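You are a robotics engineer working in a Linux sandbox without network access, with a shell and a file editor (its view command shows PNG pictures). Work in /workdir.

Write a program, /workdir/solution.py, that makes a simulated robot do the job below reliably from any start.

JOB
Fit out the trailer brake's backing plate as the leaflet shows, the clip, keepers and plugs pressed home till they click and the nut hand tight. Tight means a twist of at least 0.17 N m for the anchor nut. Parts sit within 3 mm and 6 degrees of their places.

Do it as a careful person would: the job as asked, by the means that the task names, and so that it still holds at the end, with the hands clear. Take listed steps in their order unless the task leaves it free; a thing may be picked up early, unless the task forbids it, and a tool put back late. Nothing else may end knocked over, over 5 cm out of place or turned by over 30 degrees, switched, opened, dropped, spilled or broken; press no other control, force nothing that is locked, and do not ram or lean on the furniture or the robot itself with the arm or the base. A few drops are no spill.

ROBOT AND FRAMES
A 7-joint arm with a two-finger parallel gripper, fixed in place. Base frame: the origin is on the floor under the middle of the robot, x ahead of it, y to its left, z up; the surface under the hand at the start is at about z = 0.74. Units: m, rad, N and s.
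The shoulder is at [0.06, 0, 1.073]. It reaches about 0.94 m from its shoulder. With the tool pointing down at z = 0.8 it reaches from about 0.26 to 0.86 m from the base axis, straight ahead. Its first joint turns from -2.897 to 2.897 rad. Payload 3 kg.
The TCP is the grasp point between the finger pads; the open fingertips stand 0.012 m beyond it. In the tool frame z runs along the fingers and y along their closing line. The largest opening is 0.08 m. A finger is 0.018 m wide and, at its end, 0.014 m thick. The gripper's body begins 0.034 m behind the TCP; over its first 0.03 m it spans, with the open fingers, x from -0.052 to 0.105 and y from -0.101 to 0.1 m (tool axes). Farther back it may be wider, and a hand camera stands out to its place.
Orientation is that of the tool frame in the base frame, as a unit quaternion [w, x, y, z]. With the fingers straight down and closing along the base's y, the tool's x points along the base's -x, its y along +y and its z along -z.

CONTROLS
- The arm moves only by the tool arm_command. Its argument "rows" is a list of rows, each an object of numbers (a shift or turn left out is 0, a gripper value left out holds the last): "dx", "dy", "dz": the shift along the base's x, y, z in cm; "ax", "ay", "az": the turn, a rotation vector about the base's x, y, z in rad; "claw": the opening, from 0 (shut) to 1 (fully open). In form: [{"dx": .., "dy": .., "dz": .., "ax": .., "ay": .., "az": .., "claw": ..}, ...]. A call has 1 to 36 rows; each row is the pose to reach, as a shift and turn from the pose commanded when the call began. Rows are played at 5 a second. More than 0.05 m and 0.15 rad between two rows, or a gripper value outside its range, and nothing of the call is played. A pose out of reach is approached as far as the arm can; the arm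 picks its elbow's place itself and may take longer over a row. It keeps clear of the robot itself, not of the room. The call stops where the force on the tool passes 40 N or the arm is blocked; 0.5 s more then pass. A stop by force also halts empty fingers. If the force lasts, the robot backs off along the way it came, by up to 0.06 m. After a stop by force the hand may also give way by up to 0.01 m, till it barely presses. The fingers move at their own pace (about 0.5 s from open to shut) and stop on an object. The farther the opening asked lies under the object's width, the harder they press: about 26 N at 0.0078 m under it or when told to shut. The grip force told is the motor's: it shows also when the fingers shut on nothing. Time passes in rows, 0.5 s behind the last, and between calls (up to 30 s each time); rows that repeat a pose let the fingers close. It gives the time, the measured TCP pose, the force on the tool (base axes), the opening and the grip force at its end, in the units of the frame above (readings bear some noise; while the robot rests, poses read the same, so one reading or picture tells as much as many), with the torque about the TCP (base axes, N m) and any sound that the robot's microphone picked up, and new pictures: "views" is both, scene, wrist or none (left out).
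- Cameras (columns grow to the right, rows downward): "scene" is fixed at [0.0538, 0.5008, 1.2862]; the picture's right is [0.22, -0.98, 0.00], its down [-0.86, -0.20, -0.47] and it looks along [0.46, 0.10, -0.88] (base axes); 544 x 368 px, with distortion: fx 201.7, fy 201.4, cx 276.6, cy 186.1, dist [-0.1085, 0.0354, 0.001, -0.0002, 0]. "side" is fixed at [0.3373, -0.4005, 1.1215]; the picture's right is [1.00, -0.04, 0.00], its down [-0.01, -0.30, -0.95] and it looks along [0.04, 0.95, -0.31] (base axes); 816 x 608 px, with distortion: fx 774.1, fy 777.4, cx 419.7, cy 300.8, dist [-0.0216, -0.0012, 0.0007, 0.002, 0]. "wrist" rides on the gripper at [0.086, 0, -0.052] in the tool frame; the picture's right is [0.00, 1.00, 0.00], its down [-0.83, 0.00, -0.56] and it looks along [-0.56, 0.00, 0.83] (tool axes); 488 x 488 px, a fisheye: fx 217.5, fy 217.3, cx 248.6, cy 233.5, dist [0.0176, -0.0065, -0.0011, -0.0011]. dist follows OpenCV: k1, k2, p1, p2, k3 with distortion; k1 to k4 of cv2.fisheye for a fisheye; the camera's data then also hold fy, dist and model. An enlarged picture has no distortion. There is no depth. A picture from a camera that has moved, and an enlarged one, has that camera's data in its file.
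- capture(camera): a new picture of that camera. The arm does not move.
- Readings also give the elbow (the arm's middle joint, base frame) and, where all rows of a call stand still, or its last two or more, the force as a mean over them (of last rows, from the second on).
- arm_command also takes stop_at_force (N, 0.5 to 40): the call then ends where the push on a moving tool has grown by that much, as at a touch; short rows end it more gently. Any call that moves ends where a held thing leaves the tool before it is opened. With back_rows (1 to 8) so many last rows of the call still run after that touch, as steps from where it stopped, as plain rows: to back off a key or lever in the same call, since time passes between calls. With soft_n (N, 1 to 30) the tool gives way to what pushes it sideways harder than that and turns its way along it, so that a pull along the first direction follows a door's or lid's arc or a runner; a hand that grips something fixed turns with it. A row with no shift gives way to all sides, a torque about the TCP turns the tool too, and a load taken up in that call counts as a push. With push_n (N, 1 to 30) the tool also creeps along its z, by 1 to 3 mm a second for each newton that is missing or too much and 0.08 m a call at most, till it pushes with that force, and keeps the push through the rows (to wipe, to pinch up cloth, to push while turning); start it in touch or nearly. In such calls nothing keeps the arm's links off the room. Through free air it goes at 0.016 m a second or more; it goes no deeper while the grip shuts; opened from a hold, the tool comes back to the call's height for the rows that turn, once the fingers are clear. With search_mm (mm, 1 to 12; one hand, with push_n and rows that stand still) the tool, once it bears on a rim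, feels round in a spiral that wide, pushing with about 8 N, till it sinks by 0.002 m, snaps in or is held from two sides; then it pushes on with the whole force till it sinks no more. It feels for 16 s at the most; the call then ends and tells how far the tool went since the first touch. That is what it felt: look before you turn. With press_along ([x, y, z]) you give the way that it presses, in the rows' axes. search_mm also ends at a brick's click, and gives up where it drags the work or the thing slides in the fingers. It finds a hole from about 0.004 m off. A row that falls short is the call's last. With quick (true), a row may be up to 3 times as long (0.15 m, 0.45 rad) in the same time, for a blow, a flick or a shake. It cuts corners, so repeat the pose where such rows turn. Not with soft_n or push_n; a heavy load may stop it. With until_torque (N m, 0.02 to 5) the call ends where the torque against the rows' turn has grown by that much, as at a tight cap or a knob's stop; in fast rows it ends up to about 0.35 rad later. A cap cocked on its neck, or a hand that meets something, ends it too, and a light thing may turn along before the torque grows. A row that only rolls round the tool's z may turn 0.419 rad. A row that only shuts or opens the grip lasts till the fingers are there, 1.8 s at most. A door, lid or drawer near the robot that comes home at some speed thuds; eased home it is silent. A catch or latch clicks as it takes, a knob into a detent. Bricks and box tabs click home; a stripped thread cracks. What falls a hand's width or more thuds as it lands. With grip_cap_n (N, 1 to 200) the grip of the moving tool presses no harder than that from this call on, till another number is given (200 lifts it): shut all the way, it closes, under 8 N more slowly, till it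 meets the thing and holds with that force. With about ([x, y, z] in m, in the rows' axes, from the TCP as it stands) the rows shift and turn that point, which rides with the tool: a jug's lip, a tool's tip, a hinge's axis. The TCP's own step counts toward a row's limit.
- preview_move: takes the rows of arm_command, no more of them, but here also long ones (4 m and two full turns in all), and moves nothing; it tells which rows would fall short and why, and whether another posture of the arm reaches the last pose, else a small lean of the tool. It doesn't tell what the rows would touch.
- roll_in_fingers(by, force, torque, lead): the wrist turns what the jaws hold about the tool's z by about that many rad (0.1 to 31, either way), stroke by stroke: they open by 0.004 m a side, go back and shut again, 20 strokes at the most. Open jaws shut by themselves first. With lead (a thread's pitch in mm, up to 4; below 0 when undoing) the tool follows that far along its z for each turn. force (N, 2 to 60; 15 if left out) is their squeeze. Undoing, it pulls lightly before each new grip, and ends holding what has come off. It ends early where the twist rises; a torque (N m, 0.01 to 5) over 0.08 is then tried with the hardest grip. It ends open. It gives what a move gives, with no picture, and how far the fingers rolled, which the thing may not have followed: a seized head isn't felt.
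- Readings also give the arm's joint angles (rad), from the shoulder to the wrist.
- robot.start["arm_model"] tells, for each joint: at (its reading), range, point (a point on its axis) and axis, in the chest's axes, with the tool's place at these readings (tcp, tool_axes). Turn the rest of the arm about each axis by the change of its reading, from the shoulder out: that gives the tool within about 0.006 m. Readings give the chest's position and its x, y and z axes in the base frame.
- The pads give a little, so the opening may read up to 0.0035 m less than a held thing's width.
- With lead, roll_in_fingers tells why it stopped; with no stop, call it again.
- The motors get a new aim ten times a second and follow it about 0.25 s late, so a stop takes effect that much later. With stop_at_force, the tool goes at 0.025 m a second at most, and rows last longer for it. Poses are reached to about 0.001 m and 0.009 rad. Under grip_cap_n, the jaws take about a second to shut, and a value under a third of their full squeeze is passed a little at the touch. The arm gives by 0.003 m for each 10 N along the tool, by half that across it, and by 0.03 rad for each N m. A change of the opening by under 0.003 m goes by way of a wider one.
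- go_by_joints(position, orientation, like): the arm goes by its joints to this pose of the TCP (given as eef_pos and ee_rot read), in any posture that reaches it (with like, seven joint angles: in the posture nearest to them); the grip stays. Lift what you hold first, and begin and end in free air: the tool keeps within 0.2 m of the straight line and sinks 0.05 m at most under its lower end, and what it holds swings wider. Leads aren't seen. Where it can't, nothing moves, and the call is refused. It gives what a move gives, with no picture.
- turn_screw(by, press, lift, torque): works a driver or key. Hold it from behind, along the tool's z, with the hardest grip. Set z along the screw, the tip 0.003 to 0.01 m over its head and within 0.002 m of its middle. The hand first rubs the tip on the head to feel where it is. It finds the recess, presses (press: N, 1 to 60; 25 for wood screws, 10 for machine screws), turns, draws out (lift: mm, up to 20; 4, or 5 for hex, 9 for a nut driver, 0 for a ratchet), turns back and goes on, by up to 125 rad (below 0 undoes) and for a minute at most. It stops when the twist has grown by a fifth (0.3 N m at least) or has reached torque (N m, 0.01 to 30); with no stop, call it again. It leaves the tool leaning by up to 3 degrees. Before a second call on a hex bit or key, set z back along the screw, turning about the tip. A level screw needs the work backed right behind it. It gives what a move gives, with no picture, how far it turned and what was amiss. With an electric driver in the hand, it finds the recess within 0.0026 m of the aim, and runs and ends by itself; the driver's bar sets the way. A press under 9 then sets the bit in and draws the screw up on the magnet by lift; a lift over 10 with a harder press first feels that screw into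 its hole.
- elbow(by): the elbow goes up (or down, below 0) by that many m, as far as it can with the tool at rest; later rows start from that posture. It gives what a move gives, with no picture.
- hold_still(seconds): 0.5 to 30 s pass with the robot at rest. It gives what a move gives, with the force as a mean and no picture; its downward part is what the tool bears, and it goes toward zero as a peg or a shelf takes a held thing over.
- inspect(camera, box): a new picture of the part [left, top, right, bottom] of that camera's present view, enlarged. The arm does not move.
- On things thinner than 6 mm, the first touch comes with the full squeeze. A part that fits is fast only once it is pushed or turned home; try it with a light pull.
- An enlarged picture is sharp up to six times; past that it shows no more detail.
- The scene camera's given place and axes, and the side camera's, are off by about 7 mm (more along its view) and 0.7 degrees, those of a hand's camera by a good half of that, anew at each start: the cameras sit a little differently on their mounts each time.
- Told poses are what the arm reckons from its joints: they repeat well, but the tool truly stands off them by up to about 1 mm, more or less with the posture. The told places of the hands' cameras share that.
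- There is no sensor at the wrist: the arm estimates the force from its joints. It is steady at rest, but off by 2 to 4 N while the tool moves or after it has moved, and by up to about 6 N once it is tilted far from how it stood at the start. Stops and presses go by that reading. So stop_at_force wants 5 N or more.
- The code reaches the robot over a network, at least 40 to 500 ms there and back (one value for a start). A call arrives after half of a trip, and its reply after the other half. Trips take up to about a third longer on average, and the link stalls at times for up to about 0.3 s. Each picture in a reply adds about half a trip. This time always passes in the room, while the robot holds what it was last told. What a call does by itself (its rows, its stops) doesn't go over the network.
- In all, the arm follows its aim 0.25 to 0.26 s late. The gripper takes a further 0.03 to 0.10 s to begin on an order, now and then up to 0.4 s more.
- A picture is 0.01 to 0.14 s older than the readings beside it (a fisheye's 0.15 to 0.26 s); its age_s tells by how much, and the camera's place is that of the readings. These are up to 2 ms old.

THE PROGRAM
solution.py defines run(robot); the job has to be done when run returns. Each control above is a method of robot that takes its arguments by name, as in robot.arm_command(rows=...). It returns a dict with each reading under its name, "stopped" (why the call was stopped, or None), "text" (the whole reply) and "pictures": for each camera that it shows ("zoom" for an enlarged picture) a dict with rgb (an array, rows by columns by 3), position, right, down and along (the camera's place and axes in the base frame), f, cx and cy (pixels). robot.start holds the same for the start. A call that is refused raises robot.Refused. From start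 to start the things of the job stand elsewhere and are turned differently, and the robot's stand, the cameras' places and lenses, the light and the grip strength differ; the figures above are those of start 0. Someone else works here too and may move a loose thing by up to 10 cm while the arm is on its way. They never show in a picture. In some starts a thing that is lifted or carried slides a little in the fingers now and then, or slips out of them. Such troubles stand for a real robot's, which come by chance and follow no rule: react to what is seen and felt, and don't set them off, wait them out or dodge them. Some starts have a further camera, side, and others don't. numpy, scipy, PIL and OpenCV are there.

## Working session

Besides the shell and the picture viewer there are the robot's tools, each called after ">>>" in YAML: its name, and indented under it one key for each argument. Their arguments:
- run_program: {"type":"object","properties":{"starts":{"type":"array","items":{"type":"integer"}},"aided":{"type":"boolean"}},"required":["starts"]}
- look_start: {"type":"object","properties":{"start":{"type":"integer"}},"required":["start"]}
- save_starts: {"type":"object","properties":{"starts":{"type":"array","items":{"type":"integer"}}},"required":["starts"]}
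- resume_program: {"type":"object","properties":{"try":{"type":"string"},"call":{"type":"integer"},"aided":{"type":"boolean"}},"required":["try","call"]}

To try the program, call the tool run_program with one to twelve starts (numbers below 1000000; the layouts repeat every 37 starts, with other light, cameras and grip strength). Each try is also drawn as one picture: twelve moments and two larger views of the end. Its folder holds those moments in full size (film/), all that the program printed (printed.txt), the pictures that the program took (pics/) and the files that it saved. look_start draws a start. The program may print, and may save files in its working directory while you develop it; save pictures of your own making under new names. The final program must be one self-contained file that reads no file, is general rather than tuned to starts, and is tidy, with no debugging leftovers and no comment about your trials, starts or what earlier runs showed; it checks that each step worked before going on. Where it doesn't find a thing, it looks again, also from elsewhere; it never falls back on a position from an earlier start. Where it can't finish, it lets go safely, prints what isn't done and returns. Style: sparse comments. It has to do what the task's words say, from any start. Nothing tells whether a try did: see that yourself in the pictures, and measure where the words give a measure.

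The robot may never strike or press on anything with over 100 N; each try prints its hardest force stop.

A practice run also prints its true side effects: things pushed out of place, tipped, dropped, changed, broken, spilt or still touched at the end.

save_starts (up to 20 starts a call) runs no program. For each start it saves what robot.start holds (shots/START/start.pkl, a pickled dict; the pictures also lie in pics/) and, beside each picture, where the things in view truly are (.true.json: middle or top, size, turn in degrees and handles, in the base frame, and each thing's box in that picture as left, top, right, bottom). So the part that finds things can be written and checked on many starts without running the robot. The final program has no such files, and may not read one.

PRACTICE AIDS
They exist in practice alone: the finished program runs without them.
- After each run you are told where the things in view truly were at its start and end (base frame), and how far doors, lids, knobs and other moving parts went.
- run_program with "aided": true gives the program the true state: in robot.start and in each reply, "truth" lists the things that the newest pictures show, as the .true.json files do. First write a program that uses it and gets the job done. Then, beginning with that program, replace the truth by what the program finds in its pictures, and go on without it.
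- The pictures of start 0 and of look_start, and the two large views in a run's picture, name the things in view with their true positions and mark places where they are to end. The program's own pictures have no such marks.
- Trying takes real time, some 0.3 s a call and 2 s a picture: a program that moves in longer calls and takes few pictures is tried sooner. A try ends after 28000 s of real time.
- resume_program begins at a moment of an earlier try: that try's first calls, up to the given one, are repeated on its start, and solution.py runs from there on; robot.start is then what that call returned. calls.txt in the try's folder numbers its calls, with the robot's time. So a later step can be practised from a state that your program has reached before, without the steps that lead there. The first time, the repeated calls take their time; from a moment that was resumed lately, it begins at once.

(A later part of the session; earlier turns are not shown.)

>>> run_program:
  starts: [37,38,39,40,41,42,43,44,45,46,47,48]

```text
start 37: the program ran to its end; ended at 1021 s after 507 calls; force stops 0; side effects: none; picture: runs/019_start37/film.png
truly, at the start (base frame, m): curved magnet lever middle [0.223, 0.65, 0.782], turned -45.0 degrees; short green spring middle [-0.006, 0.66, 0.755], turned 115.0 degrees; round brake magnet middle [0.012, 0.583, 0.759], turned 9.0 degrees; brown lined brake shoe middle [0.113, 0.782, 0.769], turned 50.0 degrees; grey lined brake shoe middle [0.548, 0.292, 0.769], turned -45.0 degrees; star wheel adjuster middle [0.508, 0.125, 0.763], turned 130.0 degrees; spring seat middle [0.518, 0.443, 0.76], turned -45.0 degrees; red hold down spring middle [0.301, 0.233, 0.751], turned 19.0 degrees; spring seat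 middle [0.552, 0.41, 0.76], turned -45.0 degrees; red hold down spring middle [0.438, 0.337, 0.76], turned 140.0 degrees; wide anchor washer middle [0.354, 0.276, 0.759], turned -45.0 degrees; white magnet clip middle [0.071, 0.443, 0.747], turned 149.0 degrees; gold spring keeper middle [0.626, 0.226, 0.754], turned 73.0 degrees; rubber blanking plug middle [0.589, 0.451, 0.751], turned -47.0 degrees; gold spring keeper middle [0.675, 0.492, 0.746], turned 53.0 degrees; rubber blanking plug middle [0.601, 0.167, 0.751], turned 43.0 degrees
truly, at the end (base frame, m): curved magnet lever middle [0.3, 0.504, 0.786], turned -45.0 degrees; short green spring middle [0.279, 0.443, 0.775], turned 40.0 degrees; round brake magnet middle [0.279, 0.443, 0.791], turned -16.0 degrees; brown lined brake shoe middle [0.274, 0.538, 0.781], turned -45.0 degrees; grey lined brake shoe middle [0.375, 0.436, 0.781], turned -45.0 degrees; star wheel adjuster middle [0.248, 0.41, 0.779], turned 135.0 degrees; spring seat middle [0.252, 0.555, 0.786], turned 0.0 degrees; red hold down spring middle [0.252, 0.555, 0.8], turned 104.0 degrees; spring seat middle [0.392, 0.415, 0.786], turned -90.0 degrees; red hold down spring middle [0.392, 0.414, 0.8], turned 124.0 degrees; wide anchor washer middle [0.394, 0.557, 0.785], turned -140.0 degrees; white magnet clip middle [0.278, 0.443, 0.809], turned -126.0 degrees; gold spring keeper middle [0.252, 0.554, 0.817], turned 78.0 degrees; rubber blanking plug middle [0.353, 0.431, 0.771], turned -133.0 degrees; gold spring keeper middle [0.392, 0.414, 0.817], turned 68.0 degrees; rubber blanking plug middle [0.383, 0.474, 0.771], turned -4.0 degrees

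start 38: the program ran to its end; ended at 1171 s after 535 calls; force stops 0; side effects: none; picture: runs/019_start38/film.png
truly, at the start (base frame, m): curved magnet lever middle [0.506, 0.509, 0.782], turned -45.0 degrees; short green spring middle [0.598, 0.577, 0.746], turned -60.0 degrees; round brake magnet middle [0.38, 0.315, 0.759], turned 145.0 degrees; brown lined brake shoe middle [0.33, 0.614, 0.768], turned -16.0 degrees; grey lined brake shoe middle [0.908, 0.111, 0.769], turned 97.0 degrees; star wheel adjuster middle [0.753, -0.043, 0.763], turned -132.0 degrees; spring seat middle [0.801, 0.302, 0.76], turned -45.0 degrees; red hold down spring middle [0.676, 0.107, 0.76], turned -1.0 degrees; spring seat middle [0.834, 0.269, 0.76], turned -45.0 degrees; red hold down spring middle [0.701, 0.142, 0.76], turned -155.0 degrees; wide anchor washer middle [0.636, 0.134, 0.759], turned -45.0 degrees; white magnet clip middle [0.554, 0.165, 0.756], turned -141.0 degrees; gold spring keeper middle [0.839, -0.028, 0.745], turned -18.0 degrees; rubber blanking plug middle [0.521, 0.136, 0.749], turned -107.0 degrees; gold spring keeper middle [0.762, 0.214, 0.754], turned -157.0 degrees; rubber blanking plug middle [0.739, 0.045, 0.758], turned -25.0 degrees
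truly, at the end (base frame, m): curved magnet lever middle [0.583, 0.362, 0.786], turned -45.0 degrees; short green spring middle [0.562, 0.3, 0.775], turned -75.0 degrees; round brake magnet middle [0.562, 0.301, 0.791], turned 110.0 degrees; brown lined brake shoe middle [0.557, 0.397, 0.781], turned -46.0 degrees; grey lined brake shoe middle [0.658, 0.295, 0.781], turned -45.0 degrees; star wheel adjuster middle [0.531, 0.269, 0.779], turned -45.0 degrees; spring seat middle [0.535, 0.413, 0.786], turned -59.0 degrees; red hold down spring middle [0.534, 0.413, 0.8], turned 134.0 degrees; spring seat middle [0.674, 0.273, 0.786], turned 133.0 degrees; red hold down spring middle [0.675, 0.274, 0.8], turned 150.0 degrees; wide anchor washer middle [0.677, 0.414, 0.785], turned -95.0 degrees; white magnet clip middle [0.562, 0.301, 0.809], turned -115.0 degrees; gold spring keeper middle [0.675, 0.273, 0.817], turned -43.0 degrees; rubber blanking plug middle [0.666, 0.332, 0.772], turned -163.0 degrees; gold spring keeper middle [0.535, 0.413, 0.817], turned -72.0 degrees; rubber blanking plug middle [0.636, 0.289, 0.771], turned 51.0 degrees

start 39: the program ran to its end; ended at 921 s after 445 calls; force stops 0; side effects: none; picture: runs/019_start39/film.png
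truly, at the start (base frame, m): curved magnet lever middle [0.471, 0.473, 0.782], turned -45.0 degrees; short green spring middle [0.286, 0.408, 0.755], turned -43.0 degrees; round brake magnet middle [0.279, 0.603, 0.756], turned 73.0 degrees; brown lined brake shoe middle [0.384, 0.541, 0.769], turned -45.0 degrees; grey lined brake shoe middle [0.796, 0.115, 0.769], turned -45.0 degrees; star wheel adjuster middle [0.916, -0.036, 0.754], turned -138.0 degrees; spring seat middle [0.766, 0.267, 0.76], turned -45.0 degrees; red hold down spring middle [0.674, 0.039, 0.76], turned 52.0 degrees; spring seat middle [0.799, 0.233, 0.76], turned -45.0 degrees; red hold down spring middle [0.68, 0.145, 0.76], turned -43.0 degrees; wide anchor washer middle [0.601, 0.099, 0.759], turned -45.0 degrees; white magnet clip middle [0.332, 0.372, 0.756], turned 180.0 degrees; gold spring keeper middle [0.729, 0.378, 0.746], turned 35.0 degrees; rubber blanking plug middle [0.649, -0.044, 0.749], turned 21.0 degrees; gold spring keeper middle [0.718, 0.216, 0.754], turned 120.0 degrees; rubber blanking plug middle [0.748, -0.076, 0.758], turned -135.0 degrees
truly, at the end (base frame, m): curved magnet lever middle [0.547, 0.326, 0.786], turned -46.0 degrees; short green spring middle [0.526, 0.266, 0.775], turned -118.0 degrees; round brake magnet middle [0.525, 0.265, 0.791], turned 9.0 degrees; brown lined brake shoe middle [0.521, 0.361, 0.781], turned -45.0 degrees; grey lined brake shoe middle [0.623, 0.261, 0.781], turned -45.0 degrees; star wheel adjuster middle [0.495, 0.233, 0.779], turned -45.0 degrees; spring seat middle [0.5, 0.378, 0.786], turned 150.0 degrees; red hold down spring middle [0.499, 0.377, 0.8], turned 127.0 degrees; spring seat middle [0.639, 0.237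, 0.786], turned 35.0 degrees; red hold down spring middle [0.639, 0.237, 0.8], turned -38.0 degrees; wide anchor washer middle [0.642, 0.38, 0.785], turned 46.0 degrees; white magnet clip middle [0.526, 0.265, 0.809], turned 154.0 degrees; gold spring keeper middle [0.499, 0.377, 0.817], turned 80.0 degrees; rubber blanking plug middle [0.63, 0.297, 0.771], turned -4.0 degrees; gold spring keeper middle [0.639, 0.238, 0.817], turned 127.0 degrees; rubber blanking plug middle [0.6, 0.254, 0.772], turned -51.0 degrees

start 40: the program ran to its end; ended at 886 s after 436 calls; force stops 0; side effects: none; picture: runs/019_start40/film.png
truly, at the start (base frame, m): curved magnet lever middle [0.4, 0.473, 0.782], turned -45.0 degrees; short green spring middle [0.471, 0.54, 0.755], turned 43.0 degrees; round brake magnet middle [0.24, 0.331, 0.759], turned -152.0 degrees; brown lined brake shoe middle [0.251, 0.615, 0.766], turned -128.0 degrees; grey lined brake shoe middle [0.725, 0.115, 0.769], turned -45.0 degrees; star wheel adjuster middle [0.624, -0.046, 0.763], turned -160.0 degrees; spring seat middle [0.695, 0.267, 0.76], turned -45.0 degrees; red hold down spring middle [0.549, 0.009, 0.76], turned -133.0 degrees; spring seat middle [0.728, 0.233, 0.76], turned -45.0 degrees; red hold down spring middle [0.576, 0.486, 0.751], turned -63.0 degrees; wide anchor washer middle [0.53, 0.099, 0.759], turned -45.0 degrees; white magnet clip middle [0.169, 0.354, 0.747], turned -20.0 degrees; gold spring keeper middle [0.473, 0.083, 0.754], turned -147.0 degrees; rubber blanking plug middle [0.684, 0.363, 0.749], turned -175.0 degrees; gold spring keeper middle [0.778, 0.004, 0.746], turned 173.0 degrees; rubber blanking plug middle [0.383, 0.12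, 0.749], turned -13.0 degrees
truly, at the end (base frame, m): curved magnet lever middle [0.477, 0.327, 0.786], turned -45.0 degrees; short green spring middle [0.456, 0.266, 0.775], turned -22.0 degrees; round brake magnet middle [0.456, 0.266, 0.791], turned -176.0 degrees; brown lined brake shoe middle [0.451, 0.361, 0.781], turned -45.0 degrees; grey lined brake shoe middle [0.553, 0.26, 0.781], turned -45.0 degrees; star wheel adjuster middle [0.424, 0.234, 0.779], turned -45.0 degrees; spring seat middle [0.429, 0.378, 0.786], turned -20.0 degrees; red hold down spring middle [0.428, 0.378, 0.8], turned -47.0 degrees; spring seat middle [0.569, 0.237, 0.786], turned 80.0 degrees; red hold down spring middle [0.568, 0.238, 0.8], turned 12.0 degrees; wide anchor washer middle [0.571, 0.379, 0.785], turned 16.0 degrees; white magnet clip middle [0.456, 0.266, 0.809], turned -86.0 degrees; gold spring keeper middle [0.429, 0.378, 0.817], turned -92.0 degrees; rubber blanking plug middle [0.53, 0.254, 0.772], turned -99.0 degrees; gold spring keeper middle [0.569, 0.238, 0.817], turned -172.0 degrees; rubber blanking plug middle [0.56, 0.297, 0.772], turned -176.0 degrees

start 41: the program ran to its end; ended at 1191 s after 506 calls; force stops 0; side effects: none; picture: runs/019_start41/film.png
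truly, at the start (base frame, m): curved magnet lever middle [0.435, 0.367, 0.782], turned -45.0 degrees; short green spring middle [0.417, 0.051, 0.751], turned -131.0 degrees; round brake magnet middle [0.247, 0.288, 0.759], turned -30.0 degrees; brown lined brake shoe middle [0.344, 0.518, 0.769], turned -76.0 degrees; grey lined brake shoe middle [0.76, 0.009, 0.769], turned -45.0 degrees; star wheel adjuster middle [0.688, -0.189, 0.763], turned 10.0 degrees; spring seat middle [0.73, 0.161, 0.76], turned -45.0 degrees; red hold down spring middle [0.488, -0.047, 0.751], turned 131.0 degrees; spring seat middle [0.764, 0.127, 0.76], turned -45.0 degrees; red hold down spring middle [0.391, 0.098, 0.76], turned -25.0 degrees; wide anchor washer middle [0.566, -0.007, 0.759], turned -45.0 degrees; white magnet clip middle [0.363, 0.144, 0.756], turned 126.0 degrees; gold spring keeper middle [0.627, 0.061, 0.754], turned -72.0 degrees; rubber blanking plug middle [0.484, 0.023, 0.758], turned -117.0 degrees; gold spring keeper middle [0.853, -0.015, 0.754], turned 97.0 degrees; rubber blanking plug middle [0.548, -0.103, 0.751], turned -46.0 degrees
truly, at the end (base frame, m): curved magnet lever middle [0.513, 0.219, 0.786], turned -45.0 degrees; short green spring middle [0.492, 0.158, 0.775], turned 1.0 degrees; round brake magnet middle [0.492, 0.157, 0.791], turned -115.0 degrees; brown lined brake shoe middle [0.486, 0.255, 0.781], turned -45.0 degrees; grey lined brake shoe middle [0.588, 0.153, 0.781], turned -45.0 degrees; star wheel adjuster middle [0.46, 0.127, 0.779], turned -45.0 degrees; spring seat middle [0.465, 0.271, 0.786], turned -50.0 degrees; red hold down spring middle [0.604, 0.131, 0.8], turned 76.0 degrees; spring seat middle [0.604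, 0.131, 0.786], turned -101.0 degrees; red hold down spring middle [0.465, 0.27, 0.8], turned -80.0 degrees; wide anchor washer middle [0.607, 0.273, 0.785], turned 39.0 degrees; white magnet clip middle [0.492, 0.158, 0.809], turned 132.0 degrees; gold spring keeper middle [0.464, 0.271, 0.817], turned 34.0 degrees; rubber blanking plug middle [0.595, 0.19, 0.772], turned -122.0 degrees; gold spring keeper middle [0.604, 0.131, 0.817], turned 82.0 degrees; rubber blanking plug middle [0.565, 0.147, 0.771], turned 42.0 degrees

start 42: the program ran to its end; ended at 962 s after 414 calls; force stops 0; side effects: none; picture: runs/019_start42/film.png
truly, at the start (base frame, m): curved magnet lever middle [0.506, 0.297, 0.782], turned -45.0 degrees; short green spring middle [0.316, 0.387, 0.755], turned -42.0 degrees; round brake magnet middle [0.302, 0.227, 0.759], turned -81.0 degrees; brown lined brake shoe middle [0.419, 0.365, 0.769], turned -45.0 degrees; grey lined brake shoe middle [0.831, -0.062, 0.769], turned -45.0 degrees; star wheel adjuster middle [0.657, -0.196, 0.754], turned -35.0 degrees; spring seat middle [0.801, 0.09, 0.76], turned -45.0 degrees; red hold down spring middle [0.61, -0.146, 0.751], turned 102.0 degrees; spring seat middle [0.834, 0.057, 0.76], turned -45.0 degrees; red hold down spring middle [0.756, -0.211, 0.76], turned 105.0 degrees; wide anchor washer middle [0.636, -0.078, 0.759], turned -45.0 degrees; white magnet clip middle [0.357, 0.149, 0.756], turned 121.0 degrees; gold spring keeper middle [0.532, -0.05, 0.754], turned -23.0 degrees; rubber blanking plug middle [0.798, 0.03, 0.759], turned 6.0 degrees; gold spring keeper middle [0.464, 0.035, 0.754], turned -107.0 degrees; rubber blanking plug middle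 [0.897, -0.137, 0.758], turned -161.0 degrees
truly, at the end (base frame, m): curved magnet lever middle [0.584, 0.15, 0.786], turned -45.0 degrees; short green spring middle [0.563, 0.089, 0.775], turned -137.0 degrees; round brake magnet middle [0.563, 0.089, 0.791], turned -125.0 degrees; brown lined brake shoe middle [0.557, 0.185, 0.781], turned -45.0 degrees; grey lined brake shoe middle [0.659, 0.083, 0.781], turned -45.0 degrees; star wheel adjuster middle [0.532, 0.057, 0.779], turned -45.0 degrees; spring seat middle [0.535, 0.201, 0.786], turned -40.0 degrees; red hold down spring middle [0.535, 0.2, 0.8], turned -173.0 degrees; spring seat middle [0.675, 0.061, 0.786], turned 68.0 degrees; red hold down spring middle [0.675, 0.062, 0.8], turned 80.0 degrees; wide anchor washer middle [0.676, 0.203, 0.785], turned 11.0 degrees; white magnet clip middle [0.563, 0.089, 0.809], turned 97.0 degrees; gold spring keeper middle [0.675, 0.061, 0.817], turned -68.0 degrees; rubber blanking plug middle [0.666, 0.12, 0.771], turned -11.0 degrees; gold spring keeper middle [0.535, 0.201, 0.817], turned -153.0 degrees; rubber blanking plug middle [0.636, 0.077, 0.772], turned 173.0 degrees

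start 43: the program ran to its end; ended at 835 s after 405 calls; force stops 0; side effects: none; picture: runs/019_start43/film.png
truly, at the start (base frame, m): curved magnet lever middle [0.294, 0.65, 0.782], turned -45.0 degrees; short green spring middle [0.154, 0.489, 0.755], turned -78.0 degrees; round brake magnet middle [0.087, 0.514, 0.756], turned 135.0 degrees; brown lined brake shoe middle [0.207, 0.718, 0.769], turned -45.0 degrees; grey lined brake shoe middle [0.619, 0.292, 0.769], turned -45.0 degrees; star wheel adjuster middle [0.633, 0.139, 0.754], turned 45.0 degrees; spring seat middle [0.589, 0.443, 0.76], turned -45.0 degrees; red hold down spring middle [0.287, 0.337, 0.76], turned 137.0 degrees; spring seat middle [0.622, 0.41, 0.76], turned -45.0 degrees; red hold down spring middle [0.447, 0.662, 0.751], turned 86.0 degrees; wide anchor washer middle [0.424, 0.276, 0.759], turned -45.0 degrees; white magnet clip middle [0.163, 0.799, 0.756], turned 150.0 degrees; gold spring keeper middle [0.535, 0.571, 0.746], turned 29.0 degrees; rubber blanking plug middle [0.472, 0.133, 0.749], turned -66.0 degrees; gold spring keeper middle [0.71, 0.434, 0.746], turned -74.0 degrees; rubber blanking plug middle [0.558, 0.128, 0.758], turned 76.0 degrees
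truly, at the end (base frame, m): curved magnet lever middle [0.371, 0.503, 0.786], turned -45.0 degrees; short green spring middle [0.349, 0.442, 0.775], turned -63.0 degrees; round brake magnet middle [0.349, 0.442, 0.791], turned 94.0 degrees; brown lined brake shoe middle [0.344, 0.538, 0.781], turned -46.0 degrees; grey lined brake shoe middle [0.447, 0.437, 0.781], turned -45.0 degrees; star wheel adjuster middle [0.319, 0.41, 0.779], turned 135.0 degrees; spring seat middle [0.323, 0.554, 0.786], turned -9.0 degrees; red hold down spring middle [0.323, 0.553, 0.8], turned 33.0 degrees; spring seat middle [0.463, 0.414, 0.786], turned -100.0 degrees; red hold down spring middle [0.463, 0.414, 0.8], turned 0.0 degrees; wide anchor washer middle [0.466, 0.557, 0.785], turned 40.0 degrees; white magnet clip middle [0.349, 0.442, 0.809], turned 115.0 degrees; gold spring keeper middle [0.323, 0.554, 0.817], turned 74.0 degrees; rubber blanking plug middle [0.454, 0.474, 0.772], turned 0.0 degrees; gold spring keeper middle [0.463, 0.414, 0.817], turned -69.0 degrees; rubber blanking plug middle [0.424, 0.431, 0.772], turned 163.0 degrees

start 44: the program ran to its end; ended at 1051 s after 461 calls; force stops 0; side effects: none; picture: runs/019_start44/film.png
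truly, at the start (base frame, m): curved magnet lever middle [0.364, 0.65, 0.782], turned -45.0 degrees; short green spring middle [0.37, 0.346, 0.755], turned -107.0 degrees; round brake magnet middle [0.12, 0.558, 0.756], turned 54.0 degrees; brown lined brake shoe middle [0.254, 0.746, 0.769], turned -41.0 degrees; grey lined brake shoe middle [0.69, 0.292, 0.769], turned -45.0 degrees; star wheel adjuster middle [0.576, 0.173, 0.767], turned -45.0 degrees; spring seat middle [0.66, 0.443, 0.76], turned -45.0 degrees; red hold down spring middle [0.528, 0.124, 0.751], turned -82.0 degrees; spring seat middle [0.693, 0.41, 0.76], turned -45.0 degrees; red hold down spring middle [0.778, 0.257, 0.76], turned 21.0 degrees; wide anchor washer middle [0.495, 0.276, 0.759], turned -45.0 degrees; white magnet clip middle [0.148, 0.64, 0.756], turned 14.0 degrees; gold spring keeper middle [0.614, 0.354, 0.754], turned -83.0 degrees; rubber blanking plug middle [0.575, 0.086, 0.751], turned 130.0 degrees; gold spring keeper middle [0.723, 0.182, 0.754], turned -153.0 degrees; rubber blanking plug middle [0.441, 0.204, 0.749], turned 147.0 degrees
truly, at the end (base frame, m): curved magnet lever middle [0.442, 0.503, 0.786], turned -45.0 degrees; short green spring middle [0.421, 0.442, 0.775], turned -99.0 degrees; round brake magnet middle [0.42, 0.441, 0.791], turned -3.0 degrees; brown lined brake shoe middle [0.416, 0.538, 0.781], turned -45.0 degrees; grey lined brake shoe middle [0.517, 0.437, 0.781], turned -45.0 degrees; star wheel adjuster middle [0.39, 0.411, 0.779], turned -45.0 degrees; spring seat middle [0.394, 0.554, 0.786], turned -50.0 degrees; red hold down spring middle [0.393, 0.554, 0.8], turned -138.0 degrees; spring seat middle [0.534, 0.415, 0.786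], turned -100.0 degrees; red hold down spring middle [0.534, 0.414, 0.8], turned -33.0 degrees; wide anchor washer middle [0.535, 0.557, 0.785], turned 40.0 degrees; white magnet clip middle [0.421, 0.442, 0.809], turned -11.0 degrees; gold spring keeper middle [0.393, 0.554, 0.817], turned 82.0 degrees; rubber blanking plug middle [0.494, 0.431, 0.771], turned -177.0 degrees; gold spring keeper middle [0.533, 0.414, 0.817], turned -128.0 degrees; rubber blanking plug middle [0.524, 0.474, 0.771], turned -96.0 degrees

start 45: the program ran to its end; ended at 1140 s after 465 calls; force stops 1, the hardest at 40 N; side effects: none; picture: runs/019_start45/film.png
truly, at the start (base frame, m): curved magnet lever middle [0.435, 0.509, 0.782], turned -45.0 degrees; short green spring middle [0.322, 0.26, 0.746], turned -98.0 degrees; round brake magnet middle [0.269, 0.385, 0.759], turned -49.0 degrees; brown lined brake shoe middle [0.274, 0.644, 0.769], turned 143.0 degrees; grey lined brake shoe middle [0.846, 0.124, 0.769], turned 123.0 degrees; star wheel adjuster middle [0.647, 0.031, 0.767], turned -45.0 degrees; spring seat middle [0.73, 0.302, 0.76], turned -45.0 degrees; red hold down spring middle [0.842, 0.282, 0.748], turned -47.0 degrees; spring seat middle [0.764, 0.269, 0.76], turned -45.0 degrees; red hold down spring middle [0.689, 0.276, 0.76], turned 136.0 degrees; wide anchor washer middle [0.566, 0.134, 0.759], turned -45.0 degrees; white magnet clip middle [0.401, 0.208, 0.751], turned -27.0 degrees; gold spring keeper middle [0.613, 0.0, 0.751], turned -49.0 degrees; rubber blanking plug middle [0.458, 0.186, 0.758], turned 3.0 degrees; gold spring keeper middle [0.704, -0.04, 0.754], turned 73.0 degrees; rubber blanking plug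 middle [0.495, 0.098, 0.749], turned 146.0 degrees
truly, at the end (base frame, m): curved magnet lever middle [0.513, 0.362, 0.786], turned -45.0 degrees; short green spring middle [0.491, 0.301, 0.775], turned -111.0 degrees; round brake magnet middle [0.492, 0.301, 0.791], turned -84.0 degrees; brown lined brake shoe middle [0.487, 0.397, 0.781], turned -45.0 degrees; grey lined brake shoe middle [0.587, 0.295, 0.781], turned -45.0 degrees; star wheel adjuster middle [0.459, 0.27, 0.779], turned -45.0 degrees; spring seat middle [0.464, 0.413, 0.786], turned -38.0 degrees; red hold down spring middle [0.605, 0.272, 0.8], turned -26.0 degrees; spring seat middle [0.604, 0.274, 0.786], turned 81.0 degrees; red hold down spring middle [0.464, 0.413, 0.8], turned 151.0 degrees; wide anchor washer middle [0.607, 0.415, 0.785], turned -23.0 degrees; white magnet clip middle [0.491, 0.3, 0.809], turned -43.0 degrees; gold spring keeper middle [0.464, 0.413, 0.817], turned -48.0 degrees; rubber blanking plug middle [0.595, 0.332, 0.772], turned 58.0 degrees; gold spring keeper middle [0.604, 0.273, 0.817], turned 108.0 degrees; rubber blanking plug middle [0.565, 0.289, 0.772], turned -139.0 degrees

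start 46: the program ran to its end; ended at 1126 s after 597 calls; force stops 0; side effects: none; picture: runs/019_start46/film.png
truly, at the start (base frame, m): curved magnet lever middle [0.294, 0.509, 0.782], turned -45.0 degrees; short green spring middle [0.189, 0.436, 0.755], turned 18.0 degrees; round brake magnet middle [0.102, 0.404, 0.759], turned 80.0 degrees; brown lined brake shoe middle [0.204, 0.679, 0.766], turned 4.0 degrees; grey lined brake shoe middle [0.657, 0.058, 0.766], turned -142.0 degrees; star wheel adjuster middle [0.505, 0.031, 0.767], turned -45.0 degrees; spring seat middle [0.589, 0.302, 0.76], turned -45.0 degrees; red hold down spring middle [0.55, 0.263, 0.76], turned -45.0 degrees; spring seat middle [0.622, 0.269, 0.76], turned -45.0 degrees; red hold down spring middle [0.616, 0.351, 0.751], turned 123.0 degrees; wide anchor washer middle [0.424, 0.134, 0.759], turned -45.0 degrees; white magnet clip middle [0.192, 0.25, 0.747], turned -134.0 degrees; gold spring keeper middle [0.695, 0.299, 0.746], turned 126.0 degrees; rubber blanking plug middle [0.607, -0.07, 0.751], turned -167.0 degrees; gold spring keeper middle [0.34, 0.112, 0.746], turned 37.0 degrees; rubber blanking plug middle [0.679, 0.238, 0.758], turned -102.0 degrees
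truly, at the end (base frame, m): curved magnet lever middle [0.371, 0.361, 0.786], turned -45.0 degrees; short green spring middle [0.351, 0.3, 0.775], turned -14.0 degrees; round brake magnet middle [0.351, 0.3, 0.791], turned 46.0 degrees; brown lined brake shoe middle [0.345, 0.396, 0.781], turned -45.0 degrees; grey lined brake shoe middle [0.446, 0.295, 0.781], turned -45.0 degrees; star wheel adjuster middle [0.319, 0.269, 0.779], turned -44.0 degrees; spring seat middle [0.323, 0.413, 0.786], turned -30.0 degrees; red hold down spring middle [0.323, 0.412, 0.8], turned -60.0 degrees; spring seat middle [0.463, 0.273, 0.786], turned 44.0 degrees; red hold down spring middle [0.462, 0.273, 0.8], turned -152.0 degrees; wide anchor washer middle [0.465, 0.414, 0.785], turned 84.0 degrees; white magnet clip middle [0.35, 0.3, 0.809], turned -149.0 degrees; gold spring keeper middle [0.463, 0.273, 0.817], turned -158.0 degrees; rubber blanking plug middle [0.454, 0.332, 0.771], turned 124.0 degrees; gold spring keeper middle [0.323, 0.413, 0.817], turned 42.0 degrees; rubber blanking plug middle [0.424, 0.289, 0.771], turned -48.0 degrees

start 47: the program ran to its end; ended at 1021 s after 457 calls; force stops 1, the hardest at 40 N; side effects: none; picture: runs/019_start47/film.png
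truly, at the start (base frame, m): curved magnet lever middle [0.471, 0.473, 0.782], turned -45.0 degrees; short green spring middle [0.276, 0.419, 0.755], turned -53.0 degrees; round brake magnet middle [0.333, 0.656, 0.756], turned 154.0 degrees; brown lined brake shoe middle [0.384, 0.541, 0.769], turned -45.0 degrees; grey lined brake shoe middle [0.863, 0.1, 0.769], turned -27.0 degrees; star wheel adjuster middle [0.592, 0.008, 0.754], turned -55.0 degrees; spring seat middle [0.766, 0.267, 0.76], turned -45.0 degrees; red hold down spring middle [0.836, 0.281, 0.751], turned 121.0 degrees; spring seat middle [0.799, 0.233, 0.76], turned -45.0 degrees; red hold down spring middle [0.715, 0.402, 0.751], turned 148.0 degrees; wide anchor washer middle [0.601, 0.099, 0.759], turned -45.0 degrees; white magnet clip middle [0.245, 0.381, 0.756], turned 52.0 degrees; gold spring keeper middle [0.379, 0.2, 0.745], turned -56.0 degrees; rubber blanking plug middle [0.713, -0.081, 0.758], turned 83.0 degrees; gold spring keeper middle [0.711, 0.001, 0.754], turned 115.0 degrees; rubber blanking plug middle [0.721, 0.147, 0.758], turned 48.0 degrees
truly, at the end (base frame, m): curved magnet lever middle [0.548, 0.326, 0.786], turned -44.0 degrees; short green spring middle [0.528, 0.264, 0.775], turned -68.0 degrees; round brake magnet middle [0.528, 0.265, 0.791], turned 101.0 degrees; brown lined brake shoe middle [0.522, 0.361, 0.781], turned -45.0 degrees; grey lined brake shoe middle [0.623, 0.259, 0.781], turned -45.0 degrees; star wheel adjuster middle [0.496, 0.233, 0.779], turned -45.0 degrees; spring seat middle [0.5, 0.378, 0.786], turned -44.0 degrees; red hold down spring middle [0.639, 0.237, 0.8], turned -135.0 degrees; spring seat middle [0.639, 0.238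, 0.786], turned -120.0 degrees; red hold down spring middle [0.5, 0.377, 0.8], turned -128.0 degrees; wide anchor washer middle [0.642, 0.38, 0.785], turned 40.0 degrees; white magnet clip middle [0.528, 0.265, 0.809], turned 17.0 degrees; gold spring keeper middle [0.499, 0.378, 0.817], turned 38.0 degrees; rubber blanking plug middle [0.631, 0.297, 0.772], turned 107.0 degrees; gold spring keeper middle [0.639, 0.238, 0.817], turned 120.0 degrees; rubber blanking plug middle [0.6, 0.254, 0.772], turned 124.0 degrees

start 48: the program ran to its end; ended at 1120 s after 462 calls; force stops 0; side effects: none; picture: runs/019_start48/film.png
truly, at the start (base frame, m): curved magnet lever middle [0.471, 0.473, 0.782], turned -45.0 degrees; short green spring middle [0.226, 0.386, 0.751], turned 97.0 degrees; round brake magnet middle [0.301, 0.437, 0.759], turned 19.0 degrees; brown lined brake shoe middle [0.363, 0.658, 0.766], turned 33.0 degrees; grey lined brake shoe middle [0.796, 0.115, 0.769], turned -45.0 degrees; star wheel adjuster middle [0.696, -0.057, 0.763], turned -54.0 degrees; spring seat middle [0.766, 0.267, 0.76], turned -45.0 degrees; red hold down spring middle [0.88, 0.071, 0.76], turned -46.0 degrees; spring seat middle [0.799, 0.233, 0.76], turned -45.0 degrees; red hold down spring middle [0.704, 0.148, 0.76], turned -140.0 degrees; wide anchor washer middle [0.601, 0.099, 0.759], turned -45.0 degrees; white magnet clip middle [0.274, 0.57, 0.756], turned -24.0 degrees; gold spring keeper middle [0.617, 0.033, 0.754], turned -143.0 degrees; rubber blanking plug middle [0.772, 0.338, 0.749], turned 171.0 degrees; gold spring keeper middle [0.703, 0.421, 0.746], turned 126.0 degrees; rubber blanking plug middle [0.496, 0.094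, 0.751], turned 128.0 degrees
truly, at the end (base frame, m): curved magnet lever middle [0.547, 0.326, 0.786], turned -45.0 degrees; short green spring middle [0.527, 0.265, 0.775], turned 85.0 degrees; round brake magnet middle [0.526, 0.264, 0.791], turned 15.0 degrees; brown lined brake shoe middle [0.522, 0.36, 0.781], turned -45.0 degrees; grey lined brake shoe middle [0.623, 0.26, 0.781], turned -45.0 degrees; star wheel adjuster middle [0.496, 0.235, 0.779], turned -45.0 degrees; spring seat middle [0.5, 0.378, 0.786], turned -59.0 degrees; red hold down spring middle [0.64, 0.237, 0.8], turned -91.0 degrees; spring seat middle [0.64, 0.237, 0.786], turned -100.0 degrees; red hold down spring middle [0.5, 0.378, 0.8], turned -96.0 degrees; wide anchor washer middle [0.642, 0.38, 0.785], turned 39.0 degrees; white magnet clip middle [0.526, 0.265, 0.809], turned -68.0 degrees; gold spring keeper middle [0.499, 0.378, 0.817], turned -108.0 degrees; rubber blanking plug middle [0.6, 0.254, 0.772], turned -115.0 degrees; gold spring keeper middle [0.639, 0.238, 0.817], turned 171.0 degrees; rubber blanking plug middle [0.631, 0.297, 0.772], turned 98.0 degrees
```

```bash
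cd /workdir && python3 summ.py '019*' 140 | head -150; for s in runs/019_*; do echo $s $(tail -1 $s/log.txt); done
```

```text
##### runs/019_start37
16  469 817 examine nut [('nut', (0.56))] moved [0.2 0.4 1.2] tilt 27.80 gap 1.58
16  498 866 inserted [0.0 0.2 8.5 -0.7 3.0 6.8] stopped in row 10: the force on the tool changed by as much as was asked
16  499 915 rolled 15 [-0.5 0.1 4.9 -0.5 -10.8 -2445.1] None
16  501 973 rolled 15 [-0.3 0.2 1.7 -2.5 -18.1 -1753.9] None
16  503 1014 rolled 25 [-0.6 0.2 -0.4 7.5 -7.9 -1295.4] the twist at the wrist rose to the torque asked for
16  506 1017 check 0.18 0.51 [-0.1 0.6 0.5 0.3 -0.4 -15.5]
##### runs/019_start38
4  130 237 lost brown shoe [-438.3 -5.6 80.8]
4  150 255 stock 17 brow
5  184 339 in hand 0.66 [-4.6 -1.0 8.6 20.3 -73.9 12.7] 7.90
6  210 384 inserted [-0.3 -0.4 8.2 0.5 3.5 1.4] stopped in row 4: the force on the tool changed by as much as was asked
10  305 571 in hand 0.83 [3.0 0.0 8.1 0.1 354.9 -0.1] 21.10
16  526 1014 inserted [-0.1 0.2 8.8 1.3 2.4 -4.0] stopped in row 10: the force on the tool changed by as much as was asked
16  527 1064 rolled 15 [-0.0 0.0 5.9 -2.2 -34.4 -2442.1] None
16  529 1121 rolled 15 [-0.2 -0.1 0.8 9.0 -21.7 -1743.8] None
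16  531 1164 rolled 25 [-0.5 -0.3 0.6 15.3 -17.0 -1291.7] the twist at the wrist rose to the torque asked for
##### runs/019_start39
13  312 531 no take False
13  332 549 stock 17 keep
14  355 588 no take False
14  355 588 nudge (np.False_, array([-13.85355186, 5.75144327, -0.0010618 ]), 17.2)
14  360 616 nudge down [0.8 -0.2 -0.8 -4.9 1.1 -0.5] None
14  361 618 nudge along [-6.4 16.8 -0.4 -4.3 -1.0 1.2] None
16  436 741 inserted [0.1 0.4 8.7 4.0 2.8 1.2] stopped in row 9: the force on the tool changed by as much as was asked
16  437 791 rolled 15 [-0.7 0.7 5.3 -7.3 27.7 -2442.6] None
16  439 849 rolled 15 [0.1 -0.1 1.3 -13.3 14.1 -1736.3] None
16  441 915 rolled 25 [-0.3 0.1 0.2 -4.4 1.6 -573.6] the twist at the wrist rose to the torque asked for
16  444 918 check 0.22 0.60 [-0.3 0.9 0.7 -0.3 0.0 157.2]
##### runs/019_start40
16  427 709 inserted [-0.2 0.2 8.8 3.7 -6.8 1.9] stopped in row 10: the force on the tool changed by as much as was asked
16  428 759 rolled 15 [-0.7 0.6 6.0 -11.9 -0.2 -2438.4] None
16  430 818 rolled 15 [-0.6 -0.3 0.6 -5.1 10.3 -1737.2] None
16  432 880 rolled 25 [-0.6 -0.3 0.3 -7.9 1.4 716.0] the twist at the wrist rose to the torque asked for
##### runs/019_start41
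7  231 483 in hand 0.91 [0.1 0.1 2.8 -0.0 1.4 0.0] 20.30
16  436 882 lost nut [395.9 -60.9 37.8]
16  460 914 stock 17 nut 
16  468 933 pregrasp 0.44 shift [0.8 1.0 -0.5] astray 1.38 tool tilt 31.50 hold [3.0 0.0 10.6] open 33.63
16  497 1041 rolled 15 [-1.0 -0.2 7.3 41.4 -32.6 -2443.7] None
16  499 1101 rolled 15 [-0.9 -0.8 3.0 37.1 -25.8 -1739.8] None
16  501 1181 rolled 25 [-0.9 -0.9 2.2 -2.2 -2.3 612.6] the twist at the wrist rose to the torque asked for
##### runs/019_start42
5  158 312 inserted [-0.3 -0.2 1.7 -2.7 -1.5 0.8] None [2.7 0.8 -0.7]
16  405 779 inserted [-0.4 0.4 8.6 2.4 -4.0 -2.2] stopped in row 9: the force on the tool changed by as much as was asked
16  406 828 rolled 15 [-0.6 0.4 5.6 4.5 9.2 -2440.7] None
16  408 886 rolled 15 [-0.7 0.6 0.4 -3.7 9.3 -1742.3] None
16  410 955 rolled 25 [-0.6 -0.1 0.5 -5.5 4.7 778.6] the twist at the wrist rose to the torque asked for
##### runs/019_start43
5  156 268 inserted [-0.2 0.4 25.5 -4.8 3.8 4.7] stopped in row 12: the force on the tool changed by as much as was asked
9  245 417 inserted [0.0 0.6 13.5 -5.0 1.4 -1.9] stopped in row 14: the force on the tool changed by as much as was asked
16  394 711 rolled 15 [-0.3 0.2 5.4 43.1 12.2 -2433.4] None
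16  396 770 rolled 15 [-0.3 -0.0 1.5 25.9 15.4 -1730.3] None
16  398 824 rolled 25 [-0.4 -0.1 0.6 32.2 7.4 -2556.1] the twist at the wrist rose to the torque asked for
16  401 827 check 0.18 0.50 [-0.4 0.4 0.1 -0.0 -0.6 198.3]
##### runs/019_start44
16  452 868 inserted [-1.1 0.3 8.1 1.7 4.4 -0.8] stopped in row 9: the force on the tool changed by as much as was asked
16  453 918 rolled 15 [-0.5 -0.2 5.6 7.2 -6.3 -2440.0] None
16  455 978 rolled 15 [-0.4 -0.4 1.8 5.9 -14.8 -1746.1] None
16  457 1044 rolled 25 [0.2 -0.3 -0.5 -0.7 6.9 -485.2] the twist at the wrist rose to the torque asked for
##### runs/019_start45
5  162 355 drawn 4.70 [0.2 -0.7 2.0 2.1 -4.1 1.3] None 7.80
5  171 372 pregrasp 0.00 shift [-0.1 0.1 -0.5] astray 0.47 tool tilt 0.40 hold [0.0 -121.7 35.2] open 15.00
5  171 372 no take True
5  177 386 pregrasp 0.00 shift [-0.4 0.0 -0.3] astray 0.48 tool tilt 0.40 hold [0.0 -121.7 35.2] open 15.00
5  191 420 check 0.00 0.76 [0.7 0.0 -0.4 -2.8 -3.7 -3.0]
8  260 558 check 0.50 0.90 [-1.8 1.1 -0.0 -0.7 -0.7 -0.6]
16  456 978 inserted [-0.3 -0.1 8.5 0.2 6.8 0.5] stopped in row 10: the force on the tool changed by as much as was asked
16  457 1028 rolled 15 [-0.1 0.2 6.0 40.2 23.7 -2439.2] None
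16  459 1080 rolled 15 [-0.1 0.1 1.1 -18.0 15.7 1409.7] None
16  461 1132 rolled 25 [-0.3 -0.1 1.1 39.1 9.1 -2597.6] the twist at the wrist rose to the torque asked for
##### runs/019_start46
1  61 104 pregrasp 0.01 shift [0.2 0.1 -0.1] astray 0.21 tool tilt 0.00 hold [-0.0 0.0 7.5] open 29.80
1  61 104 no take True
1  65 110 examine green spring [('green spring', (0.08))] moved [0.3 -3.9 4.5] tilt 90.00 gap -0.03
1  85 128 stock 17 grey
5  181 308 in hand 0.82 [0.2 -0.7 2.7 10.3 12.7 4.1] 8.00
8  271 475 inserted [0.0 0.6 1.8 -3.7 -0.6 6.9] None [-1.4 -0.7 -0.6]
14  393 679 lost keeper [245.0 183.6 29.6]
14  414 699 stock 17 wash
14  426 721 lost keeper [241.2 182.0 29.4]
14  446 738 stock 17 wash
15  478 793 travel failed stopped in row 12: the held thing left the tool
15  479 795 lost washer [65.3 15.5 82.7]
15  499 811 stock 17 wash
15  503 820 no take False
15  523 839 stock 17 wash
15  527 847 no take False
15  527 847 nudge (np.False_, array([-0.03122505, 19.99997549, 0.00234023]), 0.0)
15  532 858 nudge down [-0.4 0.4 0.4 -2.6 -4.7 0.0] None
15  533 861 nudge along [16.1 15.6 0.5 -2.6 -4.7 0.0] None
16  588 954 inserted [0.1 0.2 9.2 2.8 2.6 -4.2] stopped in row 9: the force on the tool changed by as much as was asked
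16  589 1003 rolled 15 [-0.7 0.7 6.7 -0.4 -20.6 -2452.7] None
16  591 1060 rolled 15 [-0.0 0.2 1.4 0.1 -20.6 -1754.2] None
16  593 1119 rolled 25 [0.2 -0.0 0.8 3.7 -4.2 -2364.9] the twist at the wrist rose to the torque asked for
##### runs/019_start47
5  148 272 drawn 14.87 [0.4 -0.5 6.2 13.0 4.3 -0.5] None 8.50
16  448 819 inserted [0.5 0.0 8.5 -3.7 1.0 -2.4] stopped in row 10: the force on the tool changed by as much as was asked
16  449 869 rolled 15 [-0.1 0.7 6.2 5.5 -16.3 -2449.3] None
16  451 930 rolled 15 [0.0 0.2 1.9 5.5 -11.9 -1777.2] None
16  453 1014 rolled 25 [-0.4 -0.2 0.0 -3.0 -6.6 -1305.5] the twist at the wrist rose to the torque asked for
##### runs/019_start48
16  424 883 examine nut [('nut', (0.55))] moved [0.1 -0.0 0.9] tilt 30.70 gap 0.64
16  453 948 inserted [-1.2 0.3 8.2 0.4 -5.6 1.1] stopped in row 10: the force on the tool changed by as much as was asked
16  454 997 rolled 15 [-0.3 -0.0 6.7 25.6 -16.7 -2435.9] None
16  456 1056 rolled 15 [-0.4 0.2 2.2 7.8 -21.6 -1739.9] None
16  458 1112 rolled 25 [-0.5 -0.4 0.5 21.2 1.8 -1557.1] the twist at the wrist rose to the torque asked for
runs/019_start37 506 1017 done
runs/019_start38 534 1167 done
runs/019_start39 444 918 done
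runs/019_start40 435 883 done
runs/019_start41 504 1185 done
runs/019_start42 413 958 done
runs/019_start43 404 832 done
runs/019_start44 460 1047 done
runs/019_start45 464 1136 done
runs/019_start46 596 1122 done
runs/019_start47 456 1017 done
runs/019_start48 461 1115 done
```

```bash
cd /workdir && ls && wc -l src/*.py && cat build.py && cat solution.py
```

```text
__pycache__
all.txt
ba.py
base.py
build.py
data0.pkl
dev.py
devrun.py
e1.py
e2.py
e3.py
ed.py
final.py
fitbig.py
fitplate.py
fitplate2.py
fitplate3.py
fitsmall.py
lst.py
mont.py
pfit.py
pics
runs
shots
show.py
solution.py
src
start0
stub.py
summ.py
t1.py
t10.py
t11.py
t12.py
t13.py
t14.py
t15.py
t16.py
t17.py
t18.py
t19.py
t2.py
t20.py
t21.py
t22.py
t23.py
t24.py
t25.py
t26.py
t27.py
t28.py
t3.py
t4.py
t5.py
t6.py
t7.py
t8.py
t9.py
tcal.py
tmp
x0.npy
x0b.npy
   394 src/a_geo.py
   171 src/b_models.py
   198 src/c_arm.py
   571 src/d_see.py
   411 src/e_plan.py
   634 src/f_job.py
  2379 total
import glob,re
out=[]
for f in sorted(glob.glob('/workdir/src/*.py')):
    out+=[l for l in open(f).read().splitlines() if not l.rstrip().endswith('# dev')]
s='\n'.join(out)+'\n'
compile(s,'solution.py','exec')
open('/workdir/final.py','w').write(s); print(len(out),'lines')
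import sys; sys.path.insert(0,'/workdir')
import devrun
from devrun import *
def run(robot):
    play(robot)
```

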